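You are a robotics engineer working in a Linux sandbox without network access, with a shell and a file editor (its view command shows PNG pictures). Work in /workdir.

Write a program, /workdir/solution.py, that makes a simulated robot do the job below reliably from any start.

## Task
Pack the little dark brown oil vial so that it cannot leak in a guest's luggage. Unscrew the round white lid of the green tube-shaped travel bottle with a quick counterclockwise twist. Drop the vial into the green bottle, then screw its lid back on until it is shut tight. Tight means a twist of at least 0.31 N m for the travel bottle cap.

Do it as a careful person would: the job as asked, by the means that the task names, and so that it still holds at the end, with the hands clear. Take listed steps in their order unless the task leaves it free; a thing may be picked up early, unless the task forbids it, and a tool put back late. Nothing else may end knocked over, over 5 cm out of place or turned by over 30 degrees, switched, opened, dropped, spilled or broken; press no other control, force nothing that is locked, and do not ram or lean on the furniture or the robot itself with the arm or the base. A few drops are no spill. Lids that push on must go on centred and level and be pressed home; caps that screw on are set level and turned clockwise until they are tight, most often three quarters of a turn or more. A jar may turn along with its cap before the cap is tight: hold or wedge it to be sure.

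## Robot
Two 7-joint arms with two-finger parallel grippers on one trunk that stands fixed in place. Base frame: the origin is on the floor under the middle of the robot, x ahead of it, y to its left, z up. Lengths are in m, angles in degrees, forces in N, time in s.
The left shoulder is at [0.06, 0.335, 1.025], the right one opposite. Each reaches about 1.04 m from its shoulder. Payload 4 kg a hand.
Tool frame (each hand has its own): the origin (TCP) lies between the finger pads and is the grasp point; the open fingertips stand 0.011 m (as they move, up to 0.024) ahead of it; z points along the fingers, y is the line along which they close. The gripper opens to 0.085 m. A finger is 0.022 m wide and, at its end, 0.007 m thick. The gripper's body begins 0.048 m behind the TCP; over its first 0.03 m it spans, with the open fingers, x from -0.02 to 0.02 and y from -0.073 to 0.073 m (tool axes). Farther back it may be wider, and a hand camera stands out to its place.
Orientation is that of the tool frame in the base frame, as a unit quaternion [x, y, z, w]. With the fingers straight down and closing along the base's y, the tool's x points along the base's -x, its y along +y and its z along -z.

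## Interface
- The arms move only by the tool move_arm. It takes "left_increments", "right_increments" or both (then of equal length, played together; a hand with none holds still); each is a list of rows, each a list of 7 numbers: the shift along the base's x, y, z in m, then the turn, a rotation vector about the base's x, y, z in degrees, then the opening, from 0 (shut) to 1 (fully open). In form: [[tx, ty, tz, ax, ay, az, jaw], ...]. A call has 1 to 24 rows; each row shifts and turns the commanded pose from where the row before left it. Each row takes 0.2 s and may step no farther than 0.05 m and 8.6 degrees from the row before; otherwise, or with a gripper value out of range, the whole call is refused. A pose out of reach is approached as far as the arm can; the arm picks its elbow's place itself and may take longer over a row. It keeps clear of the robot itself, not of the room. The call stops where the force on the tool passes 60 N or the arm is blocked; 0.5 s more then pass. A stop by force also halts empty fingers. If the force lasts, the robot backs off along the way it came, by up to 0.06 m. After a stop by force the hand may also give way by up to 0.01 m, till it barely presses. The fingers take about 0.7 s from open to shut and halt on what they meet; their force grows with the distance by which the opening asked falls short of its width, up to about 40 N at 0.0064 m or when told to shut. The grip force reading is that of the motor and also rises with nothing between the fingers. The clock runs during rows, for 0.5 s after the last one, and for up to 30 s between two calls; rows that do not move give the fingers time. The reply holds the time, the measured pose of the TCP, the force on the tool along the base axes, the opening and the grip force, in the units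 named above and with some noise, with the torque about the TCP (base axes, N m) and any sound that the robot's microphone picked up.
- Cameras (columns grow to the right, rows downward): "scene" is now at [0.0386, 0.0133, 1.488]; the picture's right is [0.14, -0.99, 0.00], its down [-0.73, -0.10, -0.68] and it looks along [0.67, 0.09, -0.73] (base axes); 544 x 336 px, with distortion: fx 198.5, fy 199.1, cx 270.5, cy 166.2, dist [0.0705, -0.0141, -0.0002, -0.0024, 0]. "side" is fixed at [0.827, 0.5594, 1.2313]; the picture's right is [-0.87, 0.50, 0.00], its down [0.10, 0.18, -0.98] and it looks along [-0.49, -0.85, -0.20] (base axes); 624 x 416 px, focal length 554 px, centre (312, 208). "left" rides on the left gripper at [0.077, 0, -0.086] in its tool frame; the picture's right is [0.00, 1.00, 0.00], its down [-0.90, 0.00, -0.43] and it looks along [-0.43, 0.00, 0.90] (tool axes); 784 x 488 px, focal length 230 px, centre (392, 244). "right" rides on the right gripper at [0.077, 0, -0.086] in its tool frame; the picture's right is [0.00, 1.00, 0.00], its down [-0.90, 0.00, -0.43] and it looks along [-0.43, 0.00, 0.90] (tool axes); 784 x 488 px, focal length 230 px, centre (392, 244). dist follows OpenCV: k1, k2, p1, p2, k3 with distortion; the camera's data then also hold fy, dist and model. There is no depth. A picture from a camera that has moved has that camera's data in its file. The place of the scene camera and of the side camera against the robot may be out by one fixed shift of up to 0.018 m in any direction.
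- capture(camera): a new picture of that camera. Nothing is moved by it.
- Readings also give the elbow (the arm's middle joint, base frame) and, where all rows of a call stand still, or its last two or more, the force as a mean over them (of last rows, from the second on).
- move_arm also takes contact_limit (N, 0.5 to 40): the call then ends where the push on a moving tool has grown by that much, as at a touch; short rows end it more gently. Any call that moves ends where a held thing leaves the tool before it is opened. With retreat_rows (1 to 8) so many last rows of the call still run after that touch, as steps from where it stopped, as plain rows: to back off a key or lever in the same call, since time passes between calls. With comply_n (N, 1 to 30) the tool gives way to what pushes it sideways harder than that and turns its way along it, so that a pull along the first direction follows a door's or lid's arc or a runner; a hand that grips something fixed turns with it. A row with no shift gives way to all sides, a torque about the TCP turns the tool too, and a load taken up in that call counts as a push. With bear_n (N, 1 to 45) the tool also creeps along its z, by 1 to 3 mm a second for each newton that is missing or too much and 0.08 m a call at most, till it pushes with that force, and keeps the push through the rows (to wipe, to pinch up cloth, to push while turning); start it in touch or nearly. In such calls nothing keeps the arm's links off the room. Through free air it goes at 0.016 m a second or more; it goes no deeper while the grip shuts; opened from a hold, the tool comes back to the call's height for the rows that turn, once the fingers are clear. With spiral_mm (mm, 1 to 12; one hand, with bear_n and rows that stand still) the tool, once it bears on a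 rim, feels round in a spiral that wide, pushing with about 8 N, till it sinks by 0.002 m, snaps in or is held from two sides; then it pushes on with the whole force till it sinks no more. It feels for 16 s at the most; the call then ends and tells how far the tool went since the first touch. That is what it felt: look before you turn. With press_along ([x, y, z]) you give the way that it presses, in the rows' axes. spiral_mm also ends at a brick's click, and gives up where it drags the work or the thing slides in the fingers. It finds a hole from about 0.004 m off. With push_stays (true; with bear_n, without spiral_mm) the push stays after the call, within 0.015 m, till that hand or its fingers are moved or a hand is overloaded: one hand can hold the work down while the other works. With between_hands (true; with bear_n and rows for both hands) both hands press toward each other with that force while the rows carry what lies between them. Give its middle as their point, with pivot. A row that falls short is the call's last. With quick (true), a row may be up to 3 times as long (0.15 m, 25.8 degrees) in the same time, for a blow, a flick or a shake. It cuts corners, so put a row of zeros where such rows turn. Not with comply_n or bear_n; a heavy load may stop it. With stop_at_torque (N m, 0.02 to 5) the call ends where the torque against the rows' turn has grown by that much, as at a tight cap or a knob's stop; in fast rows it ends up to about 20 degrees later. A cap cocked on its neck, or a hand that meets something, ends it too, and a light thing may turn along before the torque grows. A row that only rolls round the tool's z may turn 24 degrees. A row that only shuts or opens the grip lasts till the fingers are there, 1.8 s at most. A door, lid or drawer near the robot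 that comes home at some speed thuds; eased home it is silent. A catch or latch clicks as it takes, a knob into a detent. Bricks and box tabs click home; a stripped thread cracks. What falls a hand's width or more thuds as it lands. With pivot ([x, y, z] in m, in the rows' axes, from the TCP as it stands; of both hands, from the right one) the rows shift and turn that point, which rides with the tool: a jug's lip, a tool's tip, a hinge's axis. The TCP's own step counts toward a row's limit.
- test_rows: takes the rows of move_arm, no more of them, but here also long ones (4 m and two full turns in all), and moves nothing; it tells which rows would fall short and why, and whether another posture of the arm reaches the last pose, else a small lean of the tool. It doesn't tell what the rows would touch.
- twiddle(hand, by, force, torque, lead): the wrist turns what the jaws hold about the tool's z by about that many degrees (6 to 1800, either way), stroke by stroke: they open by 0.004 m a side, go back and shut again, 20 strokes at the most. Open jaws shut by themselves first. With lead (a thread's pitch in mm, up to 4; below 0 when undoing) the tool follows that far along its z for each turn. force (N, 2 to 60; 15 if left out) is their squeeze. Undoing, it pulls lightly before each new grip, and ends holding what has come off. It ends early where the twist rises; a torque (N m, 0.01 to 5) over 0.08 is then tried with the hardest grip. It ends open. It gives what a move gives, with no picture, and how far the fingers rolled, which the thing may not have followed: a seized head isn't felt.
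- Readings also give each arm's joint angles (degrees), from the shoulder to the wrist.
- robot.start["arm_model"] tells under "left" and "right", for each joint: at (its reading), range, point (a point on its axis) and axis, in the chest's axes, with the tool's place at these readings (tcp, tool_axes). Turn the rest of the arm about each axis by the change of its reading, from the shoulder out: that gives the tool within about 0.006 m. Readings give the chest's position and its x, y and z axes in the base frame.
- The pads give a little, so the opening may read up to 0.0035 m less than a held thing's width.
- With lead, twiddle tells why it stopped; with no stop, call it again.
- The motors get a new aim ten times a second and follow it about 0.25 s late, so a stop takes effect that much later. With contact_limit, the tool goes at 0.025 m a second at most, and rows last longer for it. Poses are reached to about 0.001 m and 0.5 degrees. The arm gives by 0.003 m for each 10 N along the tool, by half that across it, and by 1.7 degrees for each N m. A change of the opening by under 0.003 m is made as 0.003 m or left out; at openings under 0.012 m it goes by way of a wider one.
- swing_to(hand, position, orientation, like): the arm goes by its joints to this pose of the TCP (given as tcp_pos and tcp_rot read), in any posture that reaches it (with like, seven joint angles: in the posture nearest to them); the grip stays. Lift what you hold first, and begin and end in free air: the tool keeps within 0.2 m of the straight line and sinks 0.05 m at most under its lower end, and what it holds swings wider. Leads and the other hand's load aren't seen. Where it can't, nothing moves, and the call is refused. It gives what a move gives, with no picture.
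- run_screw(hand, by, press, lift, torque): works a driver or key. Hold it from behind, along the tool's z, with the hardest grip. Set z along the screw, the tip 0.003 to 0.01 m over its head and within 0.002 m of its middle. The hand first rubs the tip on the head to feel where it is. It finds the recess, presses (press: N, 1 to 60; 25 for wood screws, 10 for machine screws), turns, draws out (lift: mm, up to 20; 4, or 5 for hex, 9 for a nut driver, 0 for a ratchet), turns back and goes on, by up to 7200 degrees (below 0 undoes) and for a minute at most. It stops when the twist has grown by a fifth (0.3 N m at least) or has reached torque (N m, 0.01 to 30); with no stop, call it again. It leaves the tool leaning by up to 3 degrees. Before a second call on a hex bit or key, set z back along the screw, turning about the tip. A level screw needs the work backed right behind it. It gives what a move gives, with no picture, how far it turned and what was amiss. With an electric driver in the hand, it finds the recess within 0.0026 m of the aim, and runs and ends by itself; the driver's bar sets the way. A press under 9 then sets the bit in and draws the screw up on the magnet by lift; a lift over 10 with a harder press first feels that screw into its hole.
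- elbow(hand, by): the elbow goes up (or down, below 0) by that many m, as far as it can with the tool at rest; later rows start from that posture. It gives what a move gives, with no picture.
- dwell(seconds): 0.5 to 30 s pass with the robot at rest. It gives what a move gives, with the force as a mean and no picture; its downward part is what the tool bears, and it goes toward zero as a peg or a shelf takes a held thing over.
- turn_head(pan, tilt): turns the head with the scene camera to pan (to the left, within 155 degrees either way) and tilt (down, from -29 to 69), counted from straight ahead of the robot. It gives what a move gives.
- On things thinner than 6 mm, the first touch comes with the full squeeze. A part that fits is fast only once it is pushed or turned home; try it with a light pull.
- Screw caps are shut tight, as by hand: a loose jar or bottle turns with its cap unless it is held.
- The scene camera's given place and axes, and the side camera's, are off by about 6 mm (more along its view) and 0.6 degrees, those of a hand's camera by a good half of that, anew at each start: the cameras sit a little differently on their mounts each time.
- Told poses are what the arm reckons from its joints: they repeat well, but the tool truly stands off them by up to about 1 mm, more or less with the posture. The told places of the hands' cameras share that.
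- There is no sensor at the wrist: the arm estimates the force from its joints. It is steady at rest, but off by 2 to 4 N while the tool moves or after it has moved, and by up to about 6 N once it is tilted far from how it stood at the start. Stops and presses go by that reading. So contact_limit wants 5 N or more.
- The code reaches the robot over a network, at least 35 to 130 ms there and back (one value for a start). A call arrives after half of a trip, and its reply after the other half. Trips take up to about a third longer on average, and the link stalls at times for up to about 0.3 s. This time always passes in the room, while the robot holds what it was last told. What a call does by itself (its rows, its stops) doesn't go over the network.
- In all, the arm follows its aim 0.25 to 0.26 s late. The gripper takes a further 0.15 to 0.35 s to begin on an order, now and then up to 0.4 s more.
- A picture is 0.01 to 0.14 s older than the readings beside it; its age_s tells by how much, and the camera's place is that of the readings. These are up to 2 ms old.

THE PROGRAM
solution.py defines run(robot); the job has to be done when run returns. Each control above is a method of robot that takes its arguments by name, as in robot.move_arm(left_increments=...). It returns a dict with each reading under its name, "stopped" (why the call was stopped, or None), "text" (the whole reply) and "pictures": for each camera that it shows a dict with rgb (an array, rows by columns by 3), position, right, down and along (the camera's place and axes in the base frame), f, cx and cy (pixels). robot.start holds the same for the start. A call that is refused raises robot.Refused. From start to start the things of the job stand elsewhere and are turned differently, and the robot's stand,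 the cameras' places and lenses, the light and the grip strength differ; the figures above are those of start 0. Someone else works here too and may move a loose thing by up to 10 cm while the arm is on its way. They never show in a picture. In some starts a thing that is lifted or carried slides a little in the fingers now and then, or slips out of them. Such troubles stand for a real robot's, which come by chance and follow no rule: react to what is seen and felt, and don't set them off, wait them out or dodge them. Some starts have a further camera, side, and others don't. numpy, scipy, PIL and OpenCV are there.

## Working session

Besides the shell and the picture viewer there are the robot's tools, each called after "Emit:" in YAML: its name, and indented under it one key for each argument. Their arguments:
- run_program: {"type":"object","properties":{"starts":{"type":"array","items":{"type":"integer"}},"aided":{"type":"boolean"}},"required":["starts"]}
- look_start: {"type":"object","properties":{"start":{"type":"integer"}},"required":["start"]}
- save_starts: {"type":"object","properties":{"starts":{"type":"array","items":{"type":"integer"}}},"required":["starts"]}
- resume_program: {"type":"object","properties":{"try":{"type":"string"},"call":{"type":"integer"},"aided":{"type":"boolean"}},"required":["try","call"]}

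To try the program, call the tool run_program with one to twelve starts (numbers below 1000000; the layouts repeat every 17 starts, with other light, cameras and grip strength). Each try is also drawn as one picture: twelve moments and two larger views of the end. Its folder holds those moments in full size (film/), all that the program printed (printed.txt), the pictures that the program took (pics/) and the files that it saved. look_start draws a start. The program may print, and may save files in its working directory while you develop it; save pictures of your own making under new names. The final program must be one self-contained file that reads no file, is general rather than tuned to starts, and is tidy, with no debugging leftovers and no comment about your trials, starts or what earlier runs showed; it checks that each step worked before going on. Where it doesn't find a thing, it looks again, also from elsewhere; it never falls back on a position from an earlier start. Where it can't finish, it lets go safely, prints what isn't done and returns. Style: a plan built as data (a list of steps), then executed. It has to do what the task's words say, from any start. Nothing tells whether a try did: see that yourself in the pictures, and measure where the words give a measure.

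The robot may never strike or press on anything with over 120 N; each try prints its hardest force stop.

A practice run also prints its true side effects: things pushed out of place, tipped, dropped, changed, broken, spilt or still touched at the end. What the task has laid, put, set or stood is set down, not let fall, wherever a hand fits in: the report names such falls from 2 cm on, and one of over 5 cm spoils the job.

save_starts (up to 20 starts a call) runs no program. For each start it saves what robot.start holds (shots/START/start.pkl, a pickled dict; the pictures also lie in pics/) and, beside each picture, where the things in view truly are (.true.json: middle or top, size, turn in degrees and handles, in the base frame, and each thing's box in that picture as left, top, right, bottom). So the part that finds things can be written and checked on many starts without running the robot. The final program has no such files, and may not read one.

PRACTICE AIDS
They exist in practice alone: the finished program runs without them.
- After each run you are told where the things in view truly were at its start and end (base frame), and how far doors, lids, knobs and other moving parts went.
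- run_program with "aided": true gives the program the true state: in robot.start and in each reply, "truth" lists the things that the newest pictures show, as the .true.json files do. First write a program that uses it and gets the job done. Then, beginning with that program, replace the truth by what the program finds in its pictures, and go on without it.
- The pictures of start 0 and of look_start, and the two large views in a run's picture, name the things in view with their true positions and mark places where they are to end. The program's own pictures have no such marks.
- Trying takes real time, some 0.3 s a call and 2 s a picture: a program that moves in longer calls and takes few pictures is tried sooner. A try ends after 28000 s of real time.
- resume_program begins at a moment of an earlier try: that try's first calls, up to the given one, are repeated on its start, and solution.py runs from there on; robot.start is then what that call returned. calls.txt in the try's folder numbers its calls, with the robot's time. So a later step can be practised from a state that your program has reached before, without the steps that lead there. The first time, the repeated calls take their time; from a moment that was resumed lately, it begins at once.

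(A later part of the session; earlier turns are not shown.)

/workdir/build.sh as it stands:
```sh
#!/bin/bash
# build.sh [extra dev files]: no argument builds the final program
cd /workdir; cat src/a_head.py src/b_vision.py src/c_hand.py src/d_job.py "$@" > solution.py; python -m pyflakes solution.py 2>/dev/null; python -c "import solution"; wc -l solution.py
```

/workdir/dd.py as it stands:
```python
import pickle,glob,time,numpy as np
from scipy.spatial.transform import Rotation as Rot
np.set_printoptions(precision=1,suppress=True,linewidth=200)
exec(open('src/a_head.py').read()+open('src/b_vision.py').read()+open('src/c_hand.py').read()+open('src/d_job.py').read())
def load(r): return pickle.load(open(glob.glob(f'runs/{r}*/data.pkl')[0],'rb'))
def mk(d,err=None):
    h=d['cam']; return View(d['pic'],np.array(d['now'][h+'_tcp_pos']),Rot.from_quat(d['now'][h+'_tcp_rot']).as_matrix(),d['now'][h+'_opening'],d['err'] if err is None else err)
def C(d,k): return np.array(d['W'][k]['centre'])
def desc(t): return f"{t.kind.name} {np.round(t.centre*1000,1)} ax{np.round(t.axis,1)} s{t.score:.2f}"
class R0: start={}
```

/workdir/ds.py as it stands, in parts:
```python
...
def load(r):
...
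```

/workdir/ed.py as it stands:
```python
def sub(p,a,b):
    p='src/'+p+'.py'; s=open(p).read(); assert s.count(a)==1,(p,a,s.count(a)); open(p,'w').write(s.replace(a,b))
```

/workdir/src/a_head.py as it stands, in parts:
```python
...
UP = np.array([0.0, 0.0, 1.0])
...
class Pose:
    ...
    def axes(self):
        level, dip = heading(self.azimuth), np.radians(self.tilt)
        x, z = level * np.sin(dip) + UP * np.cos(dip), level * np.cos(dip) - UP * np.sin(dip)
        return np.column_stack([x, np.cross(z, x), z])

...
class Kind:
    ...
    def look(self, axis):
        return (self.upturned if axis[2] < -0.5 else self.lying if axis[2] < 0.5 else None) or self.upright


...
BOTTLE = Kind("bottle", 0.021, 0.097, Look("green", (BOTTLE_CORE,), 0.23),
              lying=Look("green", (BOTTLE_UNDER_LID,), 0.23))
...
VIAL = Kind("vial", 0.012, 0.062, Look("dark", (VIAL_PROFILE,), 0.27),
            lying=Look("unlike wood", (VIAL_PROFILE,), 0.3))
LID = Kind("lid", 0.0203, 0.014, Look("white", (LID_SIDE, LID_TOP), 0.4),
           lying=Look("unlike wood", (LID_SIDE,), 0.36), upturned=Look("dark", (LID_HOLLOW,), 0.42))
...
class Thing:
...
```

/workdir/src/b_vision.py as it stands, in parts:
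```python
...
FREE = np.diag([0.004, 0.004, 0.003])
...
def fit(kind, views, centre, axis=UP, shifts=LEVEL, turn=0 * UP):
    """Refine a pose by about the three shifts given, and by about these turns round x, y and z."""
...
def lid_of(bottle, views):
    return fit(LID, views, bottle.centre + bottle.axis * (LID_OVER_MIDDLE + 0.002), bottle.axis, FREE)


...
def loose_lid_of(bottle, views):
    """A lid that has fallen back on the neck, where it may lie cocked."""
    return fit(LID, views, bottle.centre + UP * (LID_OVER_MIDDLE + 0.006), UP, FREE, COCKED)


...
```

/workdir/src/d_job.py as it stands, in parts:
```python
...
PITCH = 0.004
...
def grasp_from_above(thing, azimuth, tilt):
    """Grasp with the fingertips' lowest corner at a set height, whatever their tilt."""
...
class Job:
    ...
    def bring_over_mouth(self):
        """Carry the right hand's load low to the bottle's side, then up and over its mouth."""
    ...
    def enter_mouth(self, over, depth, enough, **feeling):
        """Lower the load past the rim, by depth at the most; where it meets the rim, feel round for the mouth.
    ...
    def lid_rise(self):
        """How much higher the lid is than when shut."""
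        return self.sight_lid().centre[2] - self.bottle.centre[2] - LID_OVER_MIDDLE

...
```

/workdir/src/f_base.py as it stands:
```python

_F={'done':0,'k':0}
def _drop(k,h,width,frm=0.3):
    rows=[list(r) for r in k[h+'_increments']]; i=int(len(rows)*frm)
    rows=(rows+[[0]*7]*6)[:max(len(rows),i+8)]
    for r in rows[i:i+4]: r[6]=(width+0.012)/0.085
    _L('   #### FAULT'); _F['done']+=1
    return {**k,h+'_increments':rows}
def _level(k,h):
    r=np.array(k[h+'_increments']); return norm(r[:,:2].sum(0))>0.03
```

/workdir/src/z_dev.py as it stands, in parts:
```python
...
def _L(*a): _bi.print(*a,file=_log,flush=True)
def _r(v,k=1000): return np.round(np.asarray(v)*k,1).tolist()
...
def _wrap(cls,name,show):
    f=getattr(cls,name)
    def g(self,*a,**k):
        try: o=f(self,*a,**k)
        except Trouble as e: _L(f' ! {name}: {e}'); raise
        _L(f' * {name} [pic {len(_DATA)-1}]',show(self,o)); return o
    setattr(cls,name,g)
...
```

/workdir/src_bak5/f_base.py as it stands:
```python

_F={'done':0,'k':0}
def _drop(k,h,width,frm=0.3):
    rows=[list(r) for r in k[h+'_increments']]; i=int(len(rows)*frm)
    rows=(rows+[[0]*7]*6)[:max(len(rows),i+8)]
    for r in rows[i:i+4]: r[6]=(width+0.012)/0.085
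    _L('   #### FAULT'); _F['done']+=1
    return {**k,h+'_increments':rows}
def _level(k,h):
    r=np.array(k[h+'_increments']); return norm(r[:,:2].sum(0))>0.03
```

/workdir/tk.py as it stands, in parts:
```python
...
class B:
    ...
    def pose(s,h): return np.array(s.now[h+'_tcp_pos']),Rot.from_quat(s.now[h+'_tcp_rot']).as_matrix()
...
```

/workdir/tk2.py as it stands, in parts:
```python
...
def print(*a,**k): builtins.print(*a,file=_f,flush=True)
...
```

```bash
cd /workdir && head -14 runs/043_start9/calls.txt | cut -c1-220; python sl.py 043_start26 | cut -c1-300; awk '/== set the lid on/{c++} c==1' runs/043_start26/log.txt | cut -c1-230 | head -48
```

```text
1 0.1 s capture
2 0.1 s capture
3 0.3 s capture
4 0.3 s capture
5 11.7 s swing_to
6 13.8 s swing_to
7 13.9 s capture
8 14.0 s capture
9 14.1 s capture
10 14.2 s capture
11 17.7 s move_arm
12 17.8 s capture
13 24.1 s move_arm
14 37.0 s move_arm
##### 043_start26

== calibrate t 
== find bottle [6] b[529,128].32e-2,1,0t0 v[504,-129].61e-1,1,0t0 
== hold the bo 
== unscrew the 
== lay the lid 
== drop the vi az175 t90 
   #### FAULT 
   !! TROUBLE injected 
== find bottle 
   #### FAULT blind 
   #### FAULT blind 
   #### FAULT blind 
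   #### FAULT blind 
   !! TROUBLE the lid is nowhere to be seen 
== find bottle [22] b[500,-50].44e0,-1,0t0 l[579,-70].60e-1,1,-1t0 v[503,-128].52e-2,2,-1t0 
== hold the bo 
== drop the vi az175 t90 [26] v.57e0,0,-1t0 [27] v.57e0,0,-1t0 
== set the lid az177 t90 [29] l.77e0,1,-1t0 [30] l.75e1,1,-1t0 rise 6.6 
   !! TROUBLE the lid does not sit on the thread 
== find bottle [35] b[550,30].32e0,-2,0t0 
== hold the bo 
== unscrew the 
== lay the lid 
== set the lid az163 t90 [41] l.77e0,1,-1t0 [42] l.74e1,0,-1t0 rise 2.8 
== screw the l 
== put the bot 
== check the r [49] b[527,131].26e-2,1,0t0 
== set the lid on
 * plan_grasp [pic 28] [579.4, -70.1, 866.4] az177 t90
  113 t217 r n5 j0.69  [579.7, -69.7, 1009.4] F [-0.9, 1.5, 1.7] Tz 0.0 w 59.3 j7 146.1 
  114 t218 r n2 j0.69  [579.1, -70.0, 963.9] F [1.4, -1.4, 0.4] Tz 0.09 w 59.3 j7 145.4 
 * sight [pic 29] lid [580.2, -70.4, 866.4] ax s0.77 err[0.2, 0.6, -0.6] tilt0
  116 t221 r n11 j0.69 {'contact_limit': 14} [579.7, -69.9, 908.7] F [2.1, -0.6, 0.9] Tz 0.09 w 59.3 j7 144.7 
 * sight [pic 30] lid [580.8, -70.4, 866.4] ax s0.75 err[0.8, 0.6, -0.6] tilt0
  118 t223 r n5 j0.69 {'contact_limit': 14} [581.1, -70.8, 884.4] F [-0.6, 0.0, -0.4] Tz -0.02 w 59.3 j7 144.5 
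  119 t225 r n1 j0.00  [581.2, -70.7, 884.9] F [-0.1, -0.1, -0.4] Tz -0.02 w 40.5 j7 144.5 
  120 t227 r n8 j0.00  [580.6, -70.6, 996.0] F [1.4, 0.4, -0.1] Tz 0.01 w 39.5 j7 146.2 
  121 t229 r n8 j0.00  [550.2, 31.0, 994.6] F [-0.1, -1.8, -1.4] Tz 0.18 w 39.5 j7 145.2 
  122 t230 r n1 j0.00  [550.3, 29.4, 997.8] F [0.8, -0.5, -1.4] Tz 0.08 w 39.5 j7 145.6 
  123 t232 r n7 j0.00 {'contact_limit': 7} [551.0, 29.5, 974.6] F [-0.8, -0.3, 2.4] Tz 0.03 w 39.5 j7 145.0 stopped in row 7 (right hand): the force on the tool changed by as much as was asked; the comma
  124 t233 r n1 j0.62  [551.0, 29.5, 974.5] F [-0.5, -0.1, 1.9] Tz 0.06 w 53.6 j7 145.0 
  125 t234 r n4 j0.62  [551.0, 29.1, 1002.6] F [-1.1, -0.4, 0.2] Tz 0.0 w 53.6 j7 145.3 
 * sight_lid [pic 32] lid [549.8, 26.1, 960.0] ax s0.49 err[-0.2, 0.1, 1.0] tilt34
 * lid_rise [pic 32] 6.6
 !! TROUBLE the lid does not sit on the thread
== find bottle, lid and vial
  128 t236 r n1 j0.78  [550.9, 29.1, 1002.9] F [-1.2, -0.5, 0.7] Tz 0.02 w 66.3 j7 145.3 
  129 t237 r n4 j0.78  [550.7, 29.8, 1032.8] F [0.5, -0.8, 0.0] Tz -0.08 w 66.3 j7 145.8 
  130 t242 r n16 j0.78  [500.3, -330.1, 1148.1] F [1.0, 0.4, 0.5] Tz 0.08 w 66.3 j7 175.3 
  131 t243 r n4 j1.00  [499.6, -329.8, 1151.2] F [1.5, -0.9, 0.5] Tz -0.03 w 85.1 j7 149.3 
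  132 t244 l n1 j0.73  [549.0, 35.0, 901.0] F [-1.2, 0.1, 0.6] Tz 0.16 w 61.9 j7 -9.9 
  133 t246 l n6 j0.73  [528.6, 110.4, 918.2] F [-0.6, 0.4, -0.1] Tz 0.1 w 61.9 j7 -13.2 
  134 t248 l n4 j0.73  [528.3, 110.5, 1017.7] F [-0.8, -0.1, 0.4] Tz 0.08 w 61.9 j7 -28.9 
  135 t251 l n12 j1.00  [420.5, 361.0, 1059.7] F [-0.7, -1.2, 0.5] Tz 0.17 w 84.7 j7 -39.6 
  138 t254 r n11 j1.00  [499.3, -82.0, 1129.9] F [0.0, 0.7, -0.3] Tz -0.01 w 85.1 j7 132.1 
 * locate [pic 35] missing=None lid_on=True vial_in=True bottle [550.0, 30.0, 907.9] ax s0.32 err[0.0, -2.0, -0.1] tilt0
  140 t260 r n10 j1.00  [500.6, -328.6, 1149.8] F [-0.3, -0.3, 1.4] Tz 0.01 w 85.1 j7 149.3 
== hold the bottle
 * plan_hold [pic 35] [550.0, 30.0, 907.9] az-65 t12
  141 t269 l n10 j0.73  [502.2, 131.5, 1024.6] F [-0.2, 0.4, -0.2] Tz 0.04 w 61.9 j7 -18.4 
  142 t270 l n5 j0.73  [503.1, 132.8, 923.5] F [0.4, 0.4, 0.6] Tz 0.01 w 61.9 j7 0.6 
 * sight_bottle [pic 36] bottle [550.0, 30.0, 907.9] ax s0.32 err[0.0, -2.0, -0.1] tilt0
  144 t272 l n5 j0.73  [527.3, 78.1, 912.7] F [0.5, -0.3, 0.0] Tz -0.07 w 61.9 j7 2.7 
 * sight_bottle [pic 37] bottle [550.0, 30.0, 907.9] ax s0.32 err[0.0, -2.0, -0.1] tilt0
  146 t274 l n4 j0.73  [547.8, 34.6, 901.3] F [0.1, -0.1, -0.6] Tz -0.03 w 61.9 j7 3.8 
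  147 t276 l n1 j0.00  [547.8, 35.0, 901.3] F [-0.1, -0.5, -1.8] Tz 0.0 w 41.6 j7 3.7 
== unscrew the lid
  149 t281 r n24 j0.74  [536.6, -83.9, 1053.3] F [-1.0, 0.0, -0.1] Tz 0.12 w 63.3 j7 -52.5 
  150 t284 r n11 j0.74  [549.0, 29.8, 1010.4] F [0.6, -0.4, 0.0] Tz 0.05 w 63.3 j7 -142.7 
  151 t285 r n1 j0.74  [550.4, 29.7, 1002.8] F [-0.3, -0.5, 0.9] Tz 0.11 w 63.3 j7 -142.5 
 * sight_lid [pic 40] lid [549.2, 23.4, 960.8] ax s0.80 err[0.2, -1.6, 1.8] tilt34
  154 t287 r n3 j0.62  [548.7, 23.3, 987.0] F [-1.1, 0.8, 1.7] Tz 0.18 w 53.2 j7 -142.1 
  155 t288 r n4 j0.62  [550.1, 23.3, 971.1] F [0.1, -0.2, 1.7] Tz 0.08 w 53.2 j7 -142.0 
  156 t290 r n1 j0.00  [548.8, 23.6, 971.4] F [-2.4, 1.6, 3.0] Tz 0.07 w 41.2 j7 -141.5 
  157 t292 r n8 j0.00 {'contact_limit': 10} [549.7, 23.3, 993.6] F [0.1, -0.2, -0.9] Tz -0.03 w 41.2 j7 -141.9 
```

```bash
cd /workdir && sed -n 117,126p runs/043_start26/calls.txt; cat > solution.py <<'EOF'
import pickle
def run(robot):
    s=robot.start
    print(s['right_tcp_pos'],s['right_tcp_rot'],s['right_opening'])
    out={}
    for h in ('right','left'):
        o=robot.capture(camera=h); out[h]=o['pictures'][h]
        for t in o.get('truth') or []:
            if t['name'].startswith('travel'): print(h,t['name'],t['centre'],t['yaw'],t['tilt'])
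    pickle.dump((out,{k:v for k,v in s.items() if k not in('pictures','truth','arm_model')}),open('held.pkl','wb'))
EOF
```

```text
117 222.8 s move_arm
118 224.6 s move_arm
119 226.9 s move_arm
120 229.1 s move_arm
121 229.8 s move_arm
122 232.0 s move_arm
123 233.2 s move_arm
124 234.5 s move_arm
125 234.6 s capture
126 234.7 s capture
```

Emit:
resume_program:
  try: "043_start26"
  call: 122
  aided: true

```text
start 26: the program ran to its end; ended at 232 s after 2 calls; force stops 0; side effects: travel bottle is still touched; travel bottle/cap is still touched; picture: runs/044_start26/film.png
truly, at the start (base frame, m): travel bottle middle [0.531, 0.127, 0.908], turned 60.0 degrees; lavender oil vial middle [0.505, -0.13, 0.891], turned -51.0 degrees; travel bottle cap middle [0.531, 0.127, 0.953], turned 60.0 degrees; alarm test key middle [0.595, 0.387, 0.896], slid to -0.0 (shut 0.0, open 0.003)
truly, at the end (base frame, m): travel bottle middle [0.55, 0.032, 0.909], turned 73.0 degrees; lavender oil vial middle [0.549, 0.037, 0.895], turned -35.0 degrees; travel bottle cap middle [0.55, 0.029, 0.964], turned 6.0 degrees; spare cells drawer middle [0.647, 0.202, 0.684], slid to 0.0 (shut 0.0, open 0.304); plain soap round middle [0.78, -0.15, 0.869], turned 90.0 degrees; travel bottle middle [0.871, 0.03, 0.908], turned 90.0 degrees; travel bottle cap middle [0.871, -0.04, 0.953], turned 90.0 degrees; travel bottle middle [0.871, -0.04, 0.908], turned 90.0 degrees; light bulb middle [0.84, 0.21, 0.907], turned 90.0 degrees; plain soap round middle [0.795, -0.21, 0.869], turned 90.0 degrees; alarm test key middle [0.595, 0.387, 0.896], slid to -0.0 (shut 0.0, open 0.003); smoke alarm middle [0.61, 0.4, 0.877], turned -100.0 degrees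; light bulb middle [0.84, 0.27, 0.907], turned 90.0 degrees; bulb rack middle [0.84, 0.27, 0.872], turned -90.0 degrees; plain soap round middle [0.78, -0.27, 0.869], turned 90.0 degrees; light bulb middle [0.84, 0.33, 0.907], turned 90.0 degrees
truly, parts that move: alarm test key slides from 0 (shut) to 3 (open) mm: -0 at the start, -0 to -0 on the way, -0 at the end; spare cells drawer slides from 0 (shut) to 304 (open) mm: 0 at the start, 0 to 0 on the way, 0 at the end; tap parts drawer slides from 0 (shut) to 304 (open) mm: 0 at the start, 0 to 0 on the way, 0 at the end; spare soaps drawer slides from 0 (shut) to 304 (open) mm: 0 at the start, 0 to 0 on the way, 0 at the end; cell test key slides from 0 (shut) to 3 (open) mm: -0 at the start, -0 to -0 on the way, -0 at the end
[0.551, 0.0296, 0.9747] [-0.057, 0.998, -0.002, -0.002] 0.0395
right travel bottle [0.55, 0.032, 0.909] 73.0 0
right travel bottle cap [0.55, 0.029, 0.964] 6.0 0
right travel bottle cap [0.871, 0.03, 0.953] 90.0 0
right travel bottle [0.871, 0.03, 0.908] 90.0 0
right travel bottle cap [0.871, -0.04, 0.953] 90.0 0
right travel bottle [0.871, -0.04, 0.908] 90.0 0
left travel bottle [0.55, 0.032, 0.909] 73.0 0
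left travel bottle cap [0.55, 0.029, 0.964] 6.0 0
left travel bottle cap [0.871, 0.03, 0.953] 90.0 0
left travel bottle [0.871, 0.03, 0.908] 90.0 0
left travel bottle cap [0.871, -0.04, 0.953] 90.0 0
left travel bottle [0.871, -0.04, 0.908] 90.0 0
```

```bash
cd /workdir && python - <<'EOF'
import pickle, numpy as np
from PIL import Image
o,s=pickle.load(open('runs/044_start26/held.pkl','rb'))
Image.fromarray(np.hstack([o['right']['rgb'],o['left']['rgb']])).save('v/held.png')
EOF
```

```text
(no output)
```

View /workdir/v/held.png

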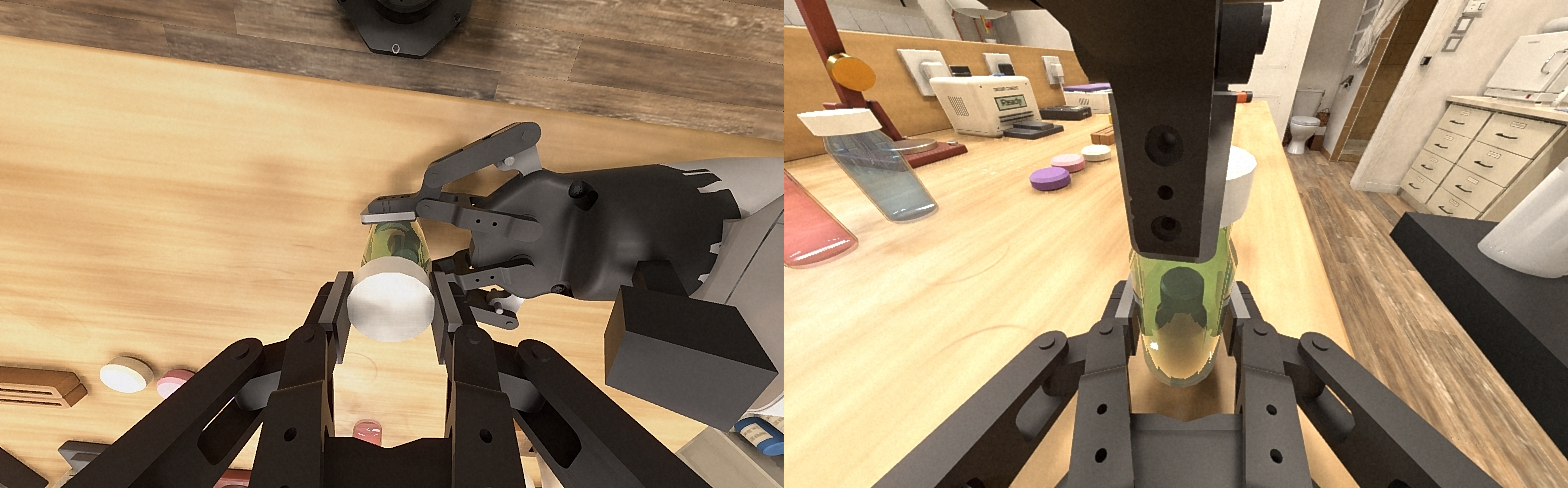

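Emit:
resume_program:
  try: "043_start26"
  call: 121
  aided: true

```text
start 26: the program ran to its end; ended at 230 s after 2 calls; force stops 0; side effects: travel bottle is still touched; travel bottle/cap is still touched; picture: runs/045_start26/film.png
truly, at the start (base frame, m): travel bottle middle [0.531, 0.127, 0.908], turned 60.0 degrees; lavender oil vial middle [0.505, -0.13, 0.891], turned -51.0 degrees; travel bottle cap middle [0.531, 0.127, 0.953], turned 60.0 degrees; alarm test key middle [0.595, 0.387, 0.896], slid to -0.0 (shut 0.0, open 0.003)
truly, at the end (base frame, m): travel bottle middle [0.55, 0.032, 0.909], turned 73.0 degrees; lavender oil vial middle [0.549, 0.038, 0.895], turned -35.0 degrees; travel bottle cap middle [0.549, 0.029, 0.987], turned 6.0 degrees; spare cells drawer middle [0.647, 0.202, 0.684], slid to 0.0 (shut 0.0, open 0.304); plain soap round middle [0.78, -0.15, 0.869], turned 90.0 degrees; travel bottle middle [0.871, 0.03, 0.908], turned 90.0 degrees; travel bottle middle [0.871, -0.04, 0.908], turned 90.0 degrees; travel bottle cap middle [0.871, -0.04, 0.953], turned 90.0 degrees; light bulb middle [0.84, 0.21, 0.907], turned 90.0 degrees; plain soap round middle [0.795, -0.21, 0.869], turned 90.0 degrees; alarm test key middle [0.595, 0.387, 0.896], slid to -0.0 (shut 0.0, open 0.003); smoke alarm middle [0.61, 0.4, 0.877], turned -100.0 degrees; light bulb middle [0.84, 0.27, 0.907], turned 90.0 degrees; bulb rack middle [0.84, 0.27, 0.872], turned -90.0 degrees; plain soap round middle [0.78, -0.27, 0.869], turned 90.0 degrees; light bulb middle [0.84, 0.33, 0.907], turned 90.0 degrees
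truly, parts that move: alarm test key slides from 0 (shut) to 3 (open) mm: -0 at the start, -0 to -0 on the way, -0 at the end; spare cells drawer slides from 0 (shut) to 304 (open) mm: 0 at the start, 0 to 0 on the way, 0 at the end; tap parts drawer slides from 0 (shut) to 304 (open) mm: 0 at the start, 0 to 0 on the way, 0 at the end; spare soaps drawer slides from 0 (shut) to 304 (open) mm: 0 at the start, 0 to 0 on the way, 0 at the end; cell test key slides from 0 (shut) to 3 (open) mm: -0 at the start, -0 to -0 on the way, -0 at the end
[0.5505, 0.0294, 0.9979] [-0.057, 0.998, 0.004, -0.005] 0.0395
right travel bottle [0.55, 0.032, 0.909] 73.0 0
right travel bottle cap [0.549, 0.029, 0.987] 6.0 0
right travel bottle [0.871, 0.03, 0.908] 90.0 0
right travel bottle cap [0.871, 0.03, 0.953] 90.0 0
right travel bottle [0.871, -0.04, 0.908] 90.0 0
right travel bottle cap [0.871, -0.04, 0.953] 90.0 0
left travel bottle [0.55, 0.032, 0.909] 73.0 0
left travel bottle cap [0.549, 0.029, 0.987] 6.0 0
left travel bottle [0.871, 0.03, 0.908] 90.0 0
left travel bottle cap [0.871, 0.03, 0.953] 90.0 0
left travel bottle [0.871, -0.04, 0.908] 90.0 0
left travel bottle cap [0.871, -0.04, 0.953] 90.0 0
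```

```bash
cd /workdir && cat > t41.py <<'EOF'
from dd import *
D=load('043_start26'); err=[d for d in D if d['cam']=='right'][-1]['err']
for r in ('044','045'):
    o,s=pickle.load(open(f'runs/{r}_start26/held.pkl','rb'))
    v=mk(dict(cam='right',pic=o['right'],now=s,err=err))
    nominal=grasp_from_above(Thing(LID,np.zeros(3),UP),0,90).hold
    for off in ([0,0,0],[0.006,0,0],[-0.006,0,0],[0,0,0.004],[0,0,-0.014]):
      for sh in (FREE,1.5*FREE):
        t=fit(LID,[v],v.tcp+v.axes@(nominal+off),UP,sh)
        print(r,nominal*1000,off,(t.centre-v.tcp)@v.axes*1000,desc(t))
EOF
python t41.py; grep -h -A3 "j0.00  .*w 40" runs/04[23]_*/log.txt | grep -o " w [0-9.]*" | sort | uniq -c
```

```text
044 [-0.   0.  17.9] [0, 0, 0] [-1.2  0.4 12.8] lid [552.1  30.  961.9] ax[0. 0. 1.] s0.53
044 [-0.   0.  17.9] [0, 0, 0] [-1.2 -0.6 12.7] lid [552.2  29.1 962. ] ax[0. 0. 1.] s0.56
044 [-0.   0.  17.9] [0.006, 0, 0] [-0.4 -0.5 11.6] lid [551.4  29.1 963.1] ax[0. 0. 1.] s0.53
044 [-0.   0.  17.9] [0.006, 0, 0] [-1.2 -0.6 12.6] lid [552.2  29.1 962.1] ax[0. 0. 1.] s0.56
044 [-0.   0.  17.9] [-0.006, 0, 0] [-0.9 -0.7 12.2] lid [551.9  29.  962.5] ax[0. 0. 1.] s0.56
044 [-0.   0.  17.9] [-0.006, 0, 0] [-1.  -0.7 12.3] lid [552.   29.  962.4] ax[0. 0. 1.] s0.56
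044 [-0.   0.  17.9] [0, 0, 0.004] [-1.8  0.2 13.5] lid [552.7  29.9 961.2] ax[0. 0. 1.] s0.54
044 [-0.   0.  17.9] [0, 0, 0.004] [-1.1 -0.6 12.5] lid [552.2  29.1 962.2] ax[0. 0. 1.] s0.56
044 [-0.   0.  17.9] [0, 0, -0.014] [-0.2 -0.4 11.3] lid [551.2  29.1 963.4] ax[0. 0. 1.] s0.53
044 [-0.   0.  17.9] [0, 0, -0.014] [-0.4 -0.5 11.6] lid [551.5  29.1 963.1] ax[0. 0. 1.] s0.53
045 [-0.   0.  17.9] [0, 0, 0] [-0.8 -0.8 12.1] lid [551.2  28.8 985.8] ax[0. 0. 1.] s0.54
045 [-0.   0.  17.9] [0, 0, 0] [-1.2  0.5 12.6] lid [551.5  30.1 985.3] ax[0. 0. 1.] s0.50
045 [-0.   0.  17.9] [0.006, 0, 0] [-0.1 -0.8 11.1] lid [550.6  28.7 986.8] ax[0. 0. 1.] s0.51
045 [-0.   0.  17.9] [0.006, 0, 0] [-0.3 -0.8 11.5] lid [550.8  28.8 986.4] ax[0. 0. 1.] s0.51
045 [-0.   0.  17.9] [-0.006, 0, 0] [-0.8  0.4 12.2] lid [551.1  30.  985.7] ax[0. 0. 1.] s0.51
045 [-0.   0.  17.9] [-0.006, 0, 0] [-0.2 -0.8 11.2] lid [550.7  28.7 986.7] ax[0. 0. 1.] s0.51
045 [-0.   0.  17.9] [0, 0, 0.004] [-0.8  0.4 12.2] lid [551.1  30.  985.7] ax[0. 0. 1.] s0.51
045 [-0.   0.  17.9] [0, 0, 0.004] [-1.1  0.5 12.4] lid [551.4  30.1 985.5] ax[0. 0. 1.] s0.50
045 [-0.   0.  17.9] [0, 0, -0.014] [ 0.1 -0.9 10.9] lid [550.4  28.6 987. ] ax[0. 0. 1.] s0.51
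045 [-0.   0.  17.9] [0, 0, -0.014] [-0.1 -0.8 11. ] lid [550.5  28.7 986.9] ax[0. 0. 1.] s0.51
      5  w 39.5
      5  w 40.1
     49  w 40.3
     19  w 40.4
     24  w 40.5
     13  w 40.7
     31  w 40.8
     21  w 40.9
      3  w 41.1
      1  w 42.0
      2  w 42.2
      3  w 42.6
      3  w 52.7
      1  w 53.0
      8  w 53.2
      4  w 53.3
      1  w 53.6
      4  w 53.7
      4  w 58.3
      4  w 58.5
      2  w 58.8
      6  w 59.2
      4  w 62.3
      2  w 62.4
      3  w 62.6
      4  w 62.7
      2  w 62.8
      2  w 63.2
      2  w 63.3
```

```bash
cd /workdir && cat > t42.py <<'EOF'
from dd import *
import re
for f in sorted(glob.glob('runs/04[0-3]_*/log.txt')):
    r=f.split('/')[1]
    try: D=pickle.load(open(f'runs/{r}/data.pkl','rb'))
    except Exception: continue
    for m in re.finditer(r'lid_rise \[pic (\d+)\] (\S+)',open(f).read()):
        i=int(m.group(1)); V=[mk(D[i-1]),mk(D[i])]; b=Thing(BOTTLE,C(D[i],'bottle'),UP)
        t=loose_lid_of(b,V); u=lid_of(b,V)
        print(r,m.group(2),'true tilt',D[i]['W']['lid']['tilt'],'z',D[i]['W']['lid']['centre'][2],'est %.1f'%np.degrees(np.arccos(t.axis[2])),'%.1f'%(t.centre[2]*1000),'%.2f %.2f'%(t.score,u.score))
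EOF
python t42.py
```

```text
041_start11 3.2 true tilt 1 z 0.956 est 0.4 956.5 0.72 0.72
041_start20 3.1 true tilt 0 z 0.956 est 0.4 956.1 0.74 0.74
041_start25 3.1 true tilt 0 z 0.956 est 0.6 955.9 0.73 0.73
041_start31 2.8 true tilt 0 z 0.956 est 0.6 956.2 0.74 0.74
041_start40 3.0 true tilt 0 z 0.956 est 1.0 955.5 0.73 0.73
041_start47 3.2 true tilt 0 z 0.956 est 0.1 956.9 0.73 0.73
042_start14 3.9 true tilt 2 z 0.957 est 2.1 956.9 0.74 0.74
042_start3 3.4 true tilt 0 z 0.956 est 0.4 956.8 0.71 0.71
043_start1 3.6 true tilt 0 z 0.956 est 0.5 957.0 0.73 0.73
043_start12 3.2 true tilt 1 z 0.956 est 0.9 956.6 0.73 0.73
043_start16 3.3 true tilt 0 z 0.956 est 0.5 956.0 0.72 0.71
043_start26 6.6 true tilt 34 z 0.959 est 7.6 958.8 0.52 0.44
043_start26 2.8 true tilt 0 z 0.956 est 0.7 956.2 0.72 0.72
043_start5 2.9 true tilt 0 z 0.956 est 0.3 956.0 0.67 0.67
043_start9 3.4 true tilt 0 z 0.956 est 1.4 956.8 0.72 0.72
```

```bash
cd /workdir && grep -h "lid_rise" runs/*/log.txt | awk '{print $NF}' | sort -n | uniq -c | tr '\n' ';'
```

```text
      1 bottle;      1 1.6;      1 2.5;      2 2.7;      4 2.8;      7 2.9;      9 3.0;      9 3.1;      9 3.2;      4 3.3;      5 3.4;      4 3.5;      7 3.6;      1 3.7;      2 3.9;      1 4.0;      2 4.1;      1 6.6;
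```

```bash
cd /workdir && python - <<'EOF'
from ed import sub
sub('d_job','''        self.enter_mouth(self.bring_over_mouth(), depth=0.0115, enough=0.0045, bear_n=8, spiral_mm=4)
''','''        over = self.bring_over_mouth()
        over = replace(over, hold=over.hold + self.slide_of_lid())
        self.enter_mouth(over, depth=0.0115, enough=0.0045, bear_n=8, spiral_mm=4)
''')
sub('d_job','self.lid_rise() < 0.0065','self.lid_rise() < 1.3 * PITCH')
sub('d_job','''    # ------------------------------------------------------------ planning
''','''    def slide_of_lid(self):
        """How far the held lid has slid in the fingers (tool axes), where that is more than the camera errs by."""
        expected = self.right.pose.point
        lid = fit(LID, [self.right.look()], expected, UP, 1.5 * FREE)
        slide = (lid.centre - expected) @ self.right.axes
        return slide * (lid.seen & (np.abs(slide) > 0.003))

    # ------------------------------------------------------------ planning
''')
sub('z_dev',"_wrap(Job,'lid_rise',lambda j,o:_r(o));","_wrap(Job,'lid_rise',lambda j,o:_r(o)); _wrap(Job,'slide_of_lid',lambda j,o:_r(o));")
EOF
cat > src/f10.py <<'EOF'
_fetch=Job.fetch
def _fetch2(self,thing,grasp):
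    v=_F['_v']
    if thing.kind is LID and not _F['done']:
        off=np.array([(0.007,0,0),(-0.007,0,0),(0,0,0.005),(0.005,0,0.004),(-0.005,0,0.003),(0.0028,0,0)][v%6])
        _F['done']=1; _L('   #### FAULT',_r(off))
        _fetch(self,thing,replace(grasp,hold=grasp.hold+off)); self.right.hold=grasp.hold
    elif thing.kind is VIAL:
        off=np.array([(0.006,0,0),(-0.006,0,0),(0,0,0.005),(0,0,-0.006)][v%4]); _L('   #### FAULT',_r(off))
        _fetch(self,thing,grasp); self.right.hold=grasp.hold-off
    else: _fetch(self,thing,grasp)
Job.fetch=_fetch2
def _hook(r,h,k):
    if '_v' not in _F: _F['_v']=int(abs(r.start['right_tcp_pos'][0]+r.start['left_tcp_pos'][1])*1e4)%12
    return k
EOF
./build.sh src/z_dev.py src/f_base.py src/f10.py
```

```text
1346 solution.py
```

Emit:
run_program:
  starts: [26,2,4,6,7,8,10,13]
  aided: true

```text
start 26: the program ran to its end; ended at 191 s after 105 calls; force stops 0; side effects: none; picture: runs/046_start26/film.png
truly, at the start (base frame, m): travel bottle middle [0.531, 0.127, 0.908], turned 60.0 degrees; lavender oil vial middle [0.505, -0.13, 0.891], turned -51.0 degrees; travel bottle cap middle [0.531, 0.127, 0.953], turned 60.0 degrees; alarm test key middle [0.595, 0.387, 0.896], slid to -0.0 (shut 0.0, open 0.003)
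truly, at the end (base frame, m): travel bottle middle [0.528, 0.131, 0.908], turned 69.0 degrees; lavender oil vial middle [0.528, 0.134, 0.895], turned -37.0 degrees; alarm test key middle [0.595, 0.387, 0.896], slid to -0.0 (shut 0.0, open 0.003); smoke alarm middle [0.61, 0.4, 0.877], turned -100.0 degrees; travel bottle cap middle [0.528, 0.131, 0.953], turned 95.0 degrees; plain soap round middle [0.78, -0.27, 0.869], turned 90.0 degrees; plain soap round middle [0.795, -0.21, 0.869], turned 90.0 degrees; card stand middle [0.819, -0.4, 0.871], turned 90.0 degrees; plain soap round middle [0.78, -0.15, 0.869], turned 90.0 degrees; light bulb middle [0.84, 0.33, 0.907], turned 90.0 degrees
truly, parts that move: alarm test key slides from 0 (shut) to 3 (open) mm: -0 at the start, -0 to -0 on the way, -0 at the end; spare cells drawer slides from 0 (shut) to 304 (open) mm: 0 at the start, 0 to 0 on the way, 0 at the end; tap parts drawer slides from 0 (shut) to 304 (open) mm: 0 at the start, 0 to 0 on the way, 0 at the end; spare soaps drawer slides from 0 (shut) to 304 (open) mm: 0 at the start, 0 to 0 on the way, 0 at the end
Done: the vial is in the bottle and the lid is tight.

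start 2: the program ran to its end; ended at 199 s after 105 calls; force stops 0; side effects: none; picture: runs/046_start2/film.png
truly, at the start (base frame, m): travel bottle middle [0.669, 0.055, 0.908], turned -155.0 degrees; lavender oil vial middle [0.57, -0.164, 0.891], turned 88.0 degrees; travel bottle cap middle [0.669, 0.055, 0.953], turned -155.0 degrees
truly, at the end (base frame, m): travel bottle middle [0.669, 0.054, 0.908], turned -155.0 degrees; lavender oil vial middle [0.669, 0.055, 0.895], turned 107.0 degrees; alarm test key middle [0.645, 0.387, 0.896], slid to -0.0 (shut 0.0, open 0.003); smoke alarm middle [0.66, 0.4, 0.877], turned -100.0 degrees; travel bottle cap middle [0.669, 0.054, 0.953], turned -126.0 degrees; plain soap round middle [0.83, -0.27, 0.869], turned 90.0 degrees
truly, parts that move: alarm test key slides from 0 (shut) to 3 (open) mm: -0 at the start, -0 to -0 on the way, -0 at the end; spare cells drawer slides from 0 (shut) to 304 (open) mm: 0 at the start, 0 to 0 on the way, 0 at the end; tap parts drawer slides from 0 (shut) to 304 (open) mm: 0 at the start, 0 to 0 on the way, 0 at the end; spare soaps drawer slides from 0 (shut) to 304 (open) mm: 0 at the start, 0 to 0 on the way, 0 at the end
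Done: the vial is in the bottle and the lid is tight.

start 4: the program ran to its end; ended at 198 s after 105 calls; force stops 0; side effects: none; picture: runs/046_start4/film.png
truly, at the start (base frame, m): travel bottle middle [0.586, 0.228, 0.908], turned -170.0 degrees; lavender oil vial middle [0.634, -0.039, 0.891], turned -51.0 degrees; travel bottle cap middle [0.586, 0.228, 0.953], turned -170.0 degrees; alarm test key middle [0.645, 0.437, 0.896], slid to -0.0 (shut 0.0, open 0.003)
truly, at the end (base frame, m): travel bottle middle [0.585, 0.228, 0.908], turned -175.0 degrees; lavender oil vial middle [0.59, 0.23, 0.895], turned -126.0 degrees; travel bottle cap middle [0.585, 0.228, 0.953], turned -146.0 degrees; alarm test key middle [0.645, 0.437, 0.896], slid to -0.0 (shut 0.0, open 0.003); smoke alarm middle [0.66, 0.45, 0.877], turned -100.0 degrees; plain soap round middle [0.83, -0.22, 0.869], turned 90.0 degrees
truly, parts that move: alarm test key slides from 0 (shut) to 3 (open) mm: -0 at the start, -0 to -0 on the way, -0 at the end; spare cells drawer slides from 0 (shut) to 304 (open) mm: 0 at the start, 0 to 0 on the way, 0 at the end; tap parts drawer slides from 0 (shut) to 304 (open) mm: 0 at the start, 0 to 0 on the way, 0 at the end; spare soaps drawer slides from 0 (shut) to 304 (open) mm: 0 at the start, 0 to 0 on the way, 0 at the end
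Done: the vial is in the bottle and the lid is tight.

start 6: the program ran to its end; ended at 230 s after 122 calls; force stops 0; side effects: none; picture: runs/046_start6/film.png
truly, at the start (base frame, m): travel bottle middle [0.563, 0.022, 0.908], turned -136.0 degrees; lavender oil vial middle [0.576, -0.039, 0.891], turned 174.0 degrees; travel bottle cap middle [0.563, 0.022, 0.953], turned -136.0 degrees
truly, at the end (base frame, m): travel bottle middle [0.564, 0.021, 0.908], turned -137.0 degrees; lavender oil vial middle [0.565, 0.022, 0.895], turned 164.0 degrees; alarm test key middle [0.645, 0.386, 0.896], slid to -0.0 (shut 0.0, open 0.003); smoke alarm middle [0.66, 0.4, 0.877], turned -100.0 degrees; travel bottle cap middle [0.564, 0.021, 0.953], turned -99.0 degrees; travel bottle cap middle [0.722, -0.04, 0.953], turned 90.0 degrees; plain soap round middle [0.83, -0.27, 0.869], turned 90.0 degrees; travel bottle middle [0.722, -0.04, 0.908], turned 90.0 degrees
truly, parts that move: alarm test key slides from 0 (shut) to 3 (open) mm: -0 at the start, -0 to -0 on the way, -0 at the end; shampoo refill pump slides from 0 (shut) to 16 (open) mm: -0 at the start, -0 to -0 on the way, -0 at the end; spare cells drawer slides from 0 (shut) to 304 (open) mm: 0 at the start, 0 to 0 on the way, 0 at the end; spare soaps drawer slides from 0 (shut) to 304 (open) mm: 0 at the start, 0 to 0 on the way, 0 at the end; door keys drawer slides from 0 (shut) to 304 (open) mm: 0 at the start, 0 to 0 on the way, 0 at the end; tap parts drawer slides from 0 (shut) to 304 (open) mm: 0 at the start, 0 to 0 on the way, 0 at the end
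Done: the vial is in the bottle and the lid is tight.

start 7: the program ran to its end; ended at 201 s after 105 calls; force stops 0; side effects: none; picture: runs/046_start7/film.png
truly, at the start (base frame, m): travel bottle middle [0.673, 0.142, 0.908], turned 12.0 degrees; lavender oil vial middle [0.714, -0.12, 0.891], turned 173.0 degrees; travel bottle cap middle [0.673, 0.142, 0.953], turned 12.0 degrees
truly, at the end (base frame, m): travel bottle middle [0.671, 0.143, 0.908], turned 12.0 degrees; lavender oil vial middle [0.673, 0.142, 0.895], turned 128.0 degrees; alarm test key middle [0.695, 0.436, 0.896], slid to -0.0 (shut 0.0, open 0.003); travel bottle cap middle [0.671, 0.143, 0.953], turned 40.0 degrees; smoke alarm middle [0.71, 0.45, 0.877], turned -100.0 degrees
truly, parts that move: alarm test key slides from 0 (shut) to 3 (open) mm: -0 at the start, -0 to -0 on the way, -0 at the end; spare cells drawer slides from 0 (shut) to 304 (open) mm: 0 at the start, 0 to 0 on the way, 0 at the end; tap parts drawer slides from 0 (shut) to 304 (open) mm: 0 at the start, 0 to 0 on the way, 0 at the end; spare soaps drawer slides from 0 (shut) to 304 (open) mm: 0 at the start, 0 to 0 on the way, 0 at the end; door keys drawer slides from 0 (shut) to 304 (open) mm: 0 at the start, 0 to 0 on the way, 0 at the end
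Done: the vial is in the bottle and the lid is tight.

start 8: the program ran to its end; ended at 217 s after 108 calls; force stops 0; side effects: none; picture: runs/046_start8/film.png
truly, at the start (base frame, m): travel bottle middle [0.677, -0.063, 0.908], turned -34.0 degrees; lavender oil vial middle [0.608, -0.249, 0.891], turned -23.0 degrees; travel bottle cap middle [0.677, -0.063, 0.953], turned -34.0 degrees
truly, at the end (base frame, m): travel bottle middle [0.677, -0.063, 0.908], turned -27.0 degrees; lavender oil vial middle [0.674, -0.059, 0.895], turned -26.0 degrees; alarm test key middle [0.645, 0.337, 0.896], slid to -0.0 (shut 0.0, open 0.003); smoke alarm middle [0.66, 0.35, 0.877], turned -100.0 degrees; travel bottle cap middle [0.677, -0.063, 0.953], turned 0.0 degrees; travel bottle cap middle [0.771, -0.09, 0.953], turned 90.0 degrees; plain soap round middle [0.83, -0.32, 0.869], turned 90.0 degrees; travel bottle middle [0.771, -0.09, 0.908], turned 90.0 degrees
truly, parts that move: alarm test key slides from 0 (shut) to 3 (open) mm: -0 at the start, -0 to -0 on the way, -0 at the end; spare cells drawer slides from 0 (shut) to 304 (open) mm: 0 at the start, 0 to 0 on the way, 0 at the end; shampoo refill pump slides from 0 (shut) to 16 (open) mm: -0 at the start, -0 to -0 on the way, -0 at the end; spare soaps drawer slides from 0 (shut) to 304 (open) mm: 0 at the start, 0 to 0 on the way, 0 at the end
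Done: the vial is in the bottle and the lid is tight.

start 10: the program ran to its end; ended at 200 s after 108 calls; force stops 0; side effects: none; picture: runs/046_start10/film.png
truly, at the start (base frame, m): travel bottle middle [0.538, 0.119, 0.908], turned 35.0 degrees; lavender oil vial middle [0.538, -0.086, 0.891], turned 167.0 degrees; travel bottle cap middle [0.538, 0.119, 0.953], turned 35.0 degrees; alarm test key middle [0.645, 0.386, 0.896], slid to -0.0 (shut 0.0, open 0.003); travel bottle cap middle [0.76, -0.04, 0.953], turned 90.0 degrees; smoke alarm middle [0.66, 0.4, 0.877], turned -100.0 degrees; travel bottle cap middle [0.76, 0.03, 0.953], turned 90.0 degrees
truly, at the end (base frame, m): travel bottle middle [0.539, 0.12, 0.908], turned 31.0 degrees; lavender oil vial middle [0.534, 0.119, 0.895], turned 163.0 degrees; alarm test key middle [0.645, 0.386, 0.896], slid to -0.0 (shut 0.0, open 0.003); travel bottle cap middle [0.539, 0.12, 0.953], turned 62.0 degrees; smoke alarm middle [0.66, 0.4, 0.877], turned -100.0 degrees; travel bottle cap middle [0.76, -0.04, 0.953], turned 90.0 degrees; plain soap round middle [0.83, -0.27, 0.869], turned 90.0 degrees
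truly, parts that move: alarm test key slides from 0 (shut) to 3 (open) mm: -0 at the start, -0 to -0 on the way, -0 at the end; spare cells drawer slides from 0 (shut) to 304 (open) mm: 0 at the start, 0 to 0 on the way, 0 at the end; tap parts drawer slides from 0 (shut) to 304 (open) mm: 0 at the start, 0 to 0 on the way, 0 at the end; spare soaps drawer slides from 0 (shut) to 304 (open) mm: 0 at the start, 0 to 0 on the way, 0 at the end
Done: the vial is in the bottle and the lid is tight.

start 13: the program ran to its end; ended at 197 s after 107 calls; force stops 0; side effects: none; picture: runs/046_start13/film.png
truly, at the start (base frame, m): travel bottle middle [0.519, 0.002, 0.908], turned -25.0 degrees; lavender oil vial middle [0.508, -0.117, 0.891], turned -162.0 degrees; travel bottle cap middle [0.519, 0.002, 0.953], turned -25.0 degrees; travel bottle cap middle [0.703, 0.03, 0.953], turned 90.0 degrees; travel bottle cap middle [0.703, -0.04, 0.953], turned 90.0 degrees; travel bottle middle [0.703, 0.03, 0.908], turned 90.0 degrees; travel bottle middle [0.703, -0.04, 0.908], turned 90.0 degrees; alarm test key middle [0.595, 0.387, 0.896], slid to -0.0 (shut 0.0, open 0.003)
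truly, at the end (base frame, m): travel bottle middle [0.52, 0.002, 0.908], turned -21.0 degrees; lavender oil vial middle [0.518, 0.003, 0.895], turned -160.0 degrees; alarm test key middle [0.595, 0.387, 0.896], slid to -0.0 (shut 0.0, open 0.003); smoke alarm middle [0.61, 0.4, 0.877], turned -100.0 degrees; travel bottle cap middle [0.52, 0.002, 0.953], turned 5.0 degrees; plain soap round middle [0.78, -0.27, 0.869], turned 90.0 degrees; travel bottle cap middle [0.703, -0.04, 0.953], turned 90.0 degrees; plain soap round middle [0.795, -0.21, 0.869], turned 90.0 degrees; card stand middle [0.819, -0.4, 0.871], turned 90.0 degrees; travel bottle middle [0.703, -0.04, 0.908], turned 90.0 degrees; plain soap round middle [0.78, -0.15, 0.869], turned 90.0 degrees; light bulb middle [0.84, 0.33, 0.907], turned 90.0 degrees; travel bottle cap middle [0.703, 0.03, 0.953], turned 90.0 degrees
truly, parts that move: alarm test key slides from 0 (shut) to 3 (open) mm: -0 at the start, -0 to -0 on the way, -0 at the end; spare cells drawer slides from 0 (shut) to 304 (open) mm: 0 at the start, 0 to 0 on the way, 0 at the end; shampoo refill pump slides from 0 (shut) to 16 (open) mm: -0 at the start, -0 to -0 on the way, -0 at the end; spare soaps drawer slides from 0 (shut) to 304 (open) mm: 0 at the start, 0 to 0 on the way, 0 at the end
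Done: the vial is in the bottle and the lid is tight.
```

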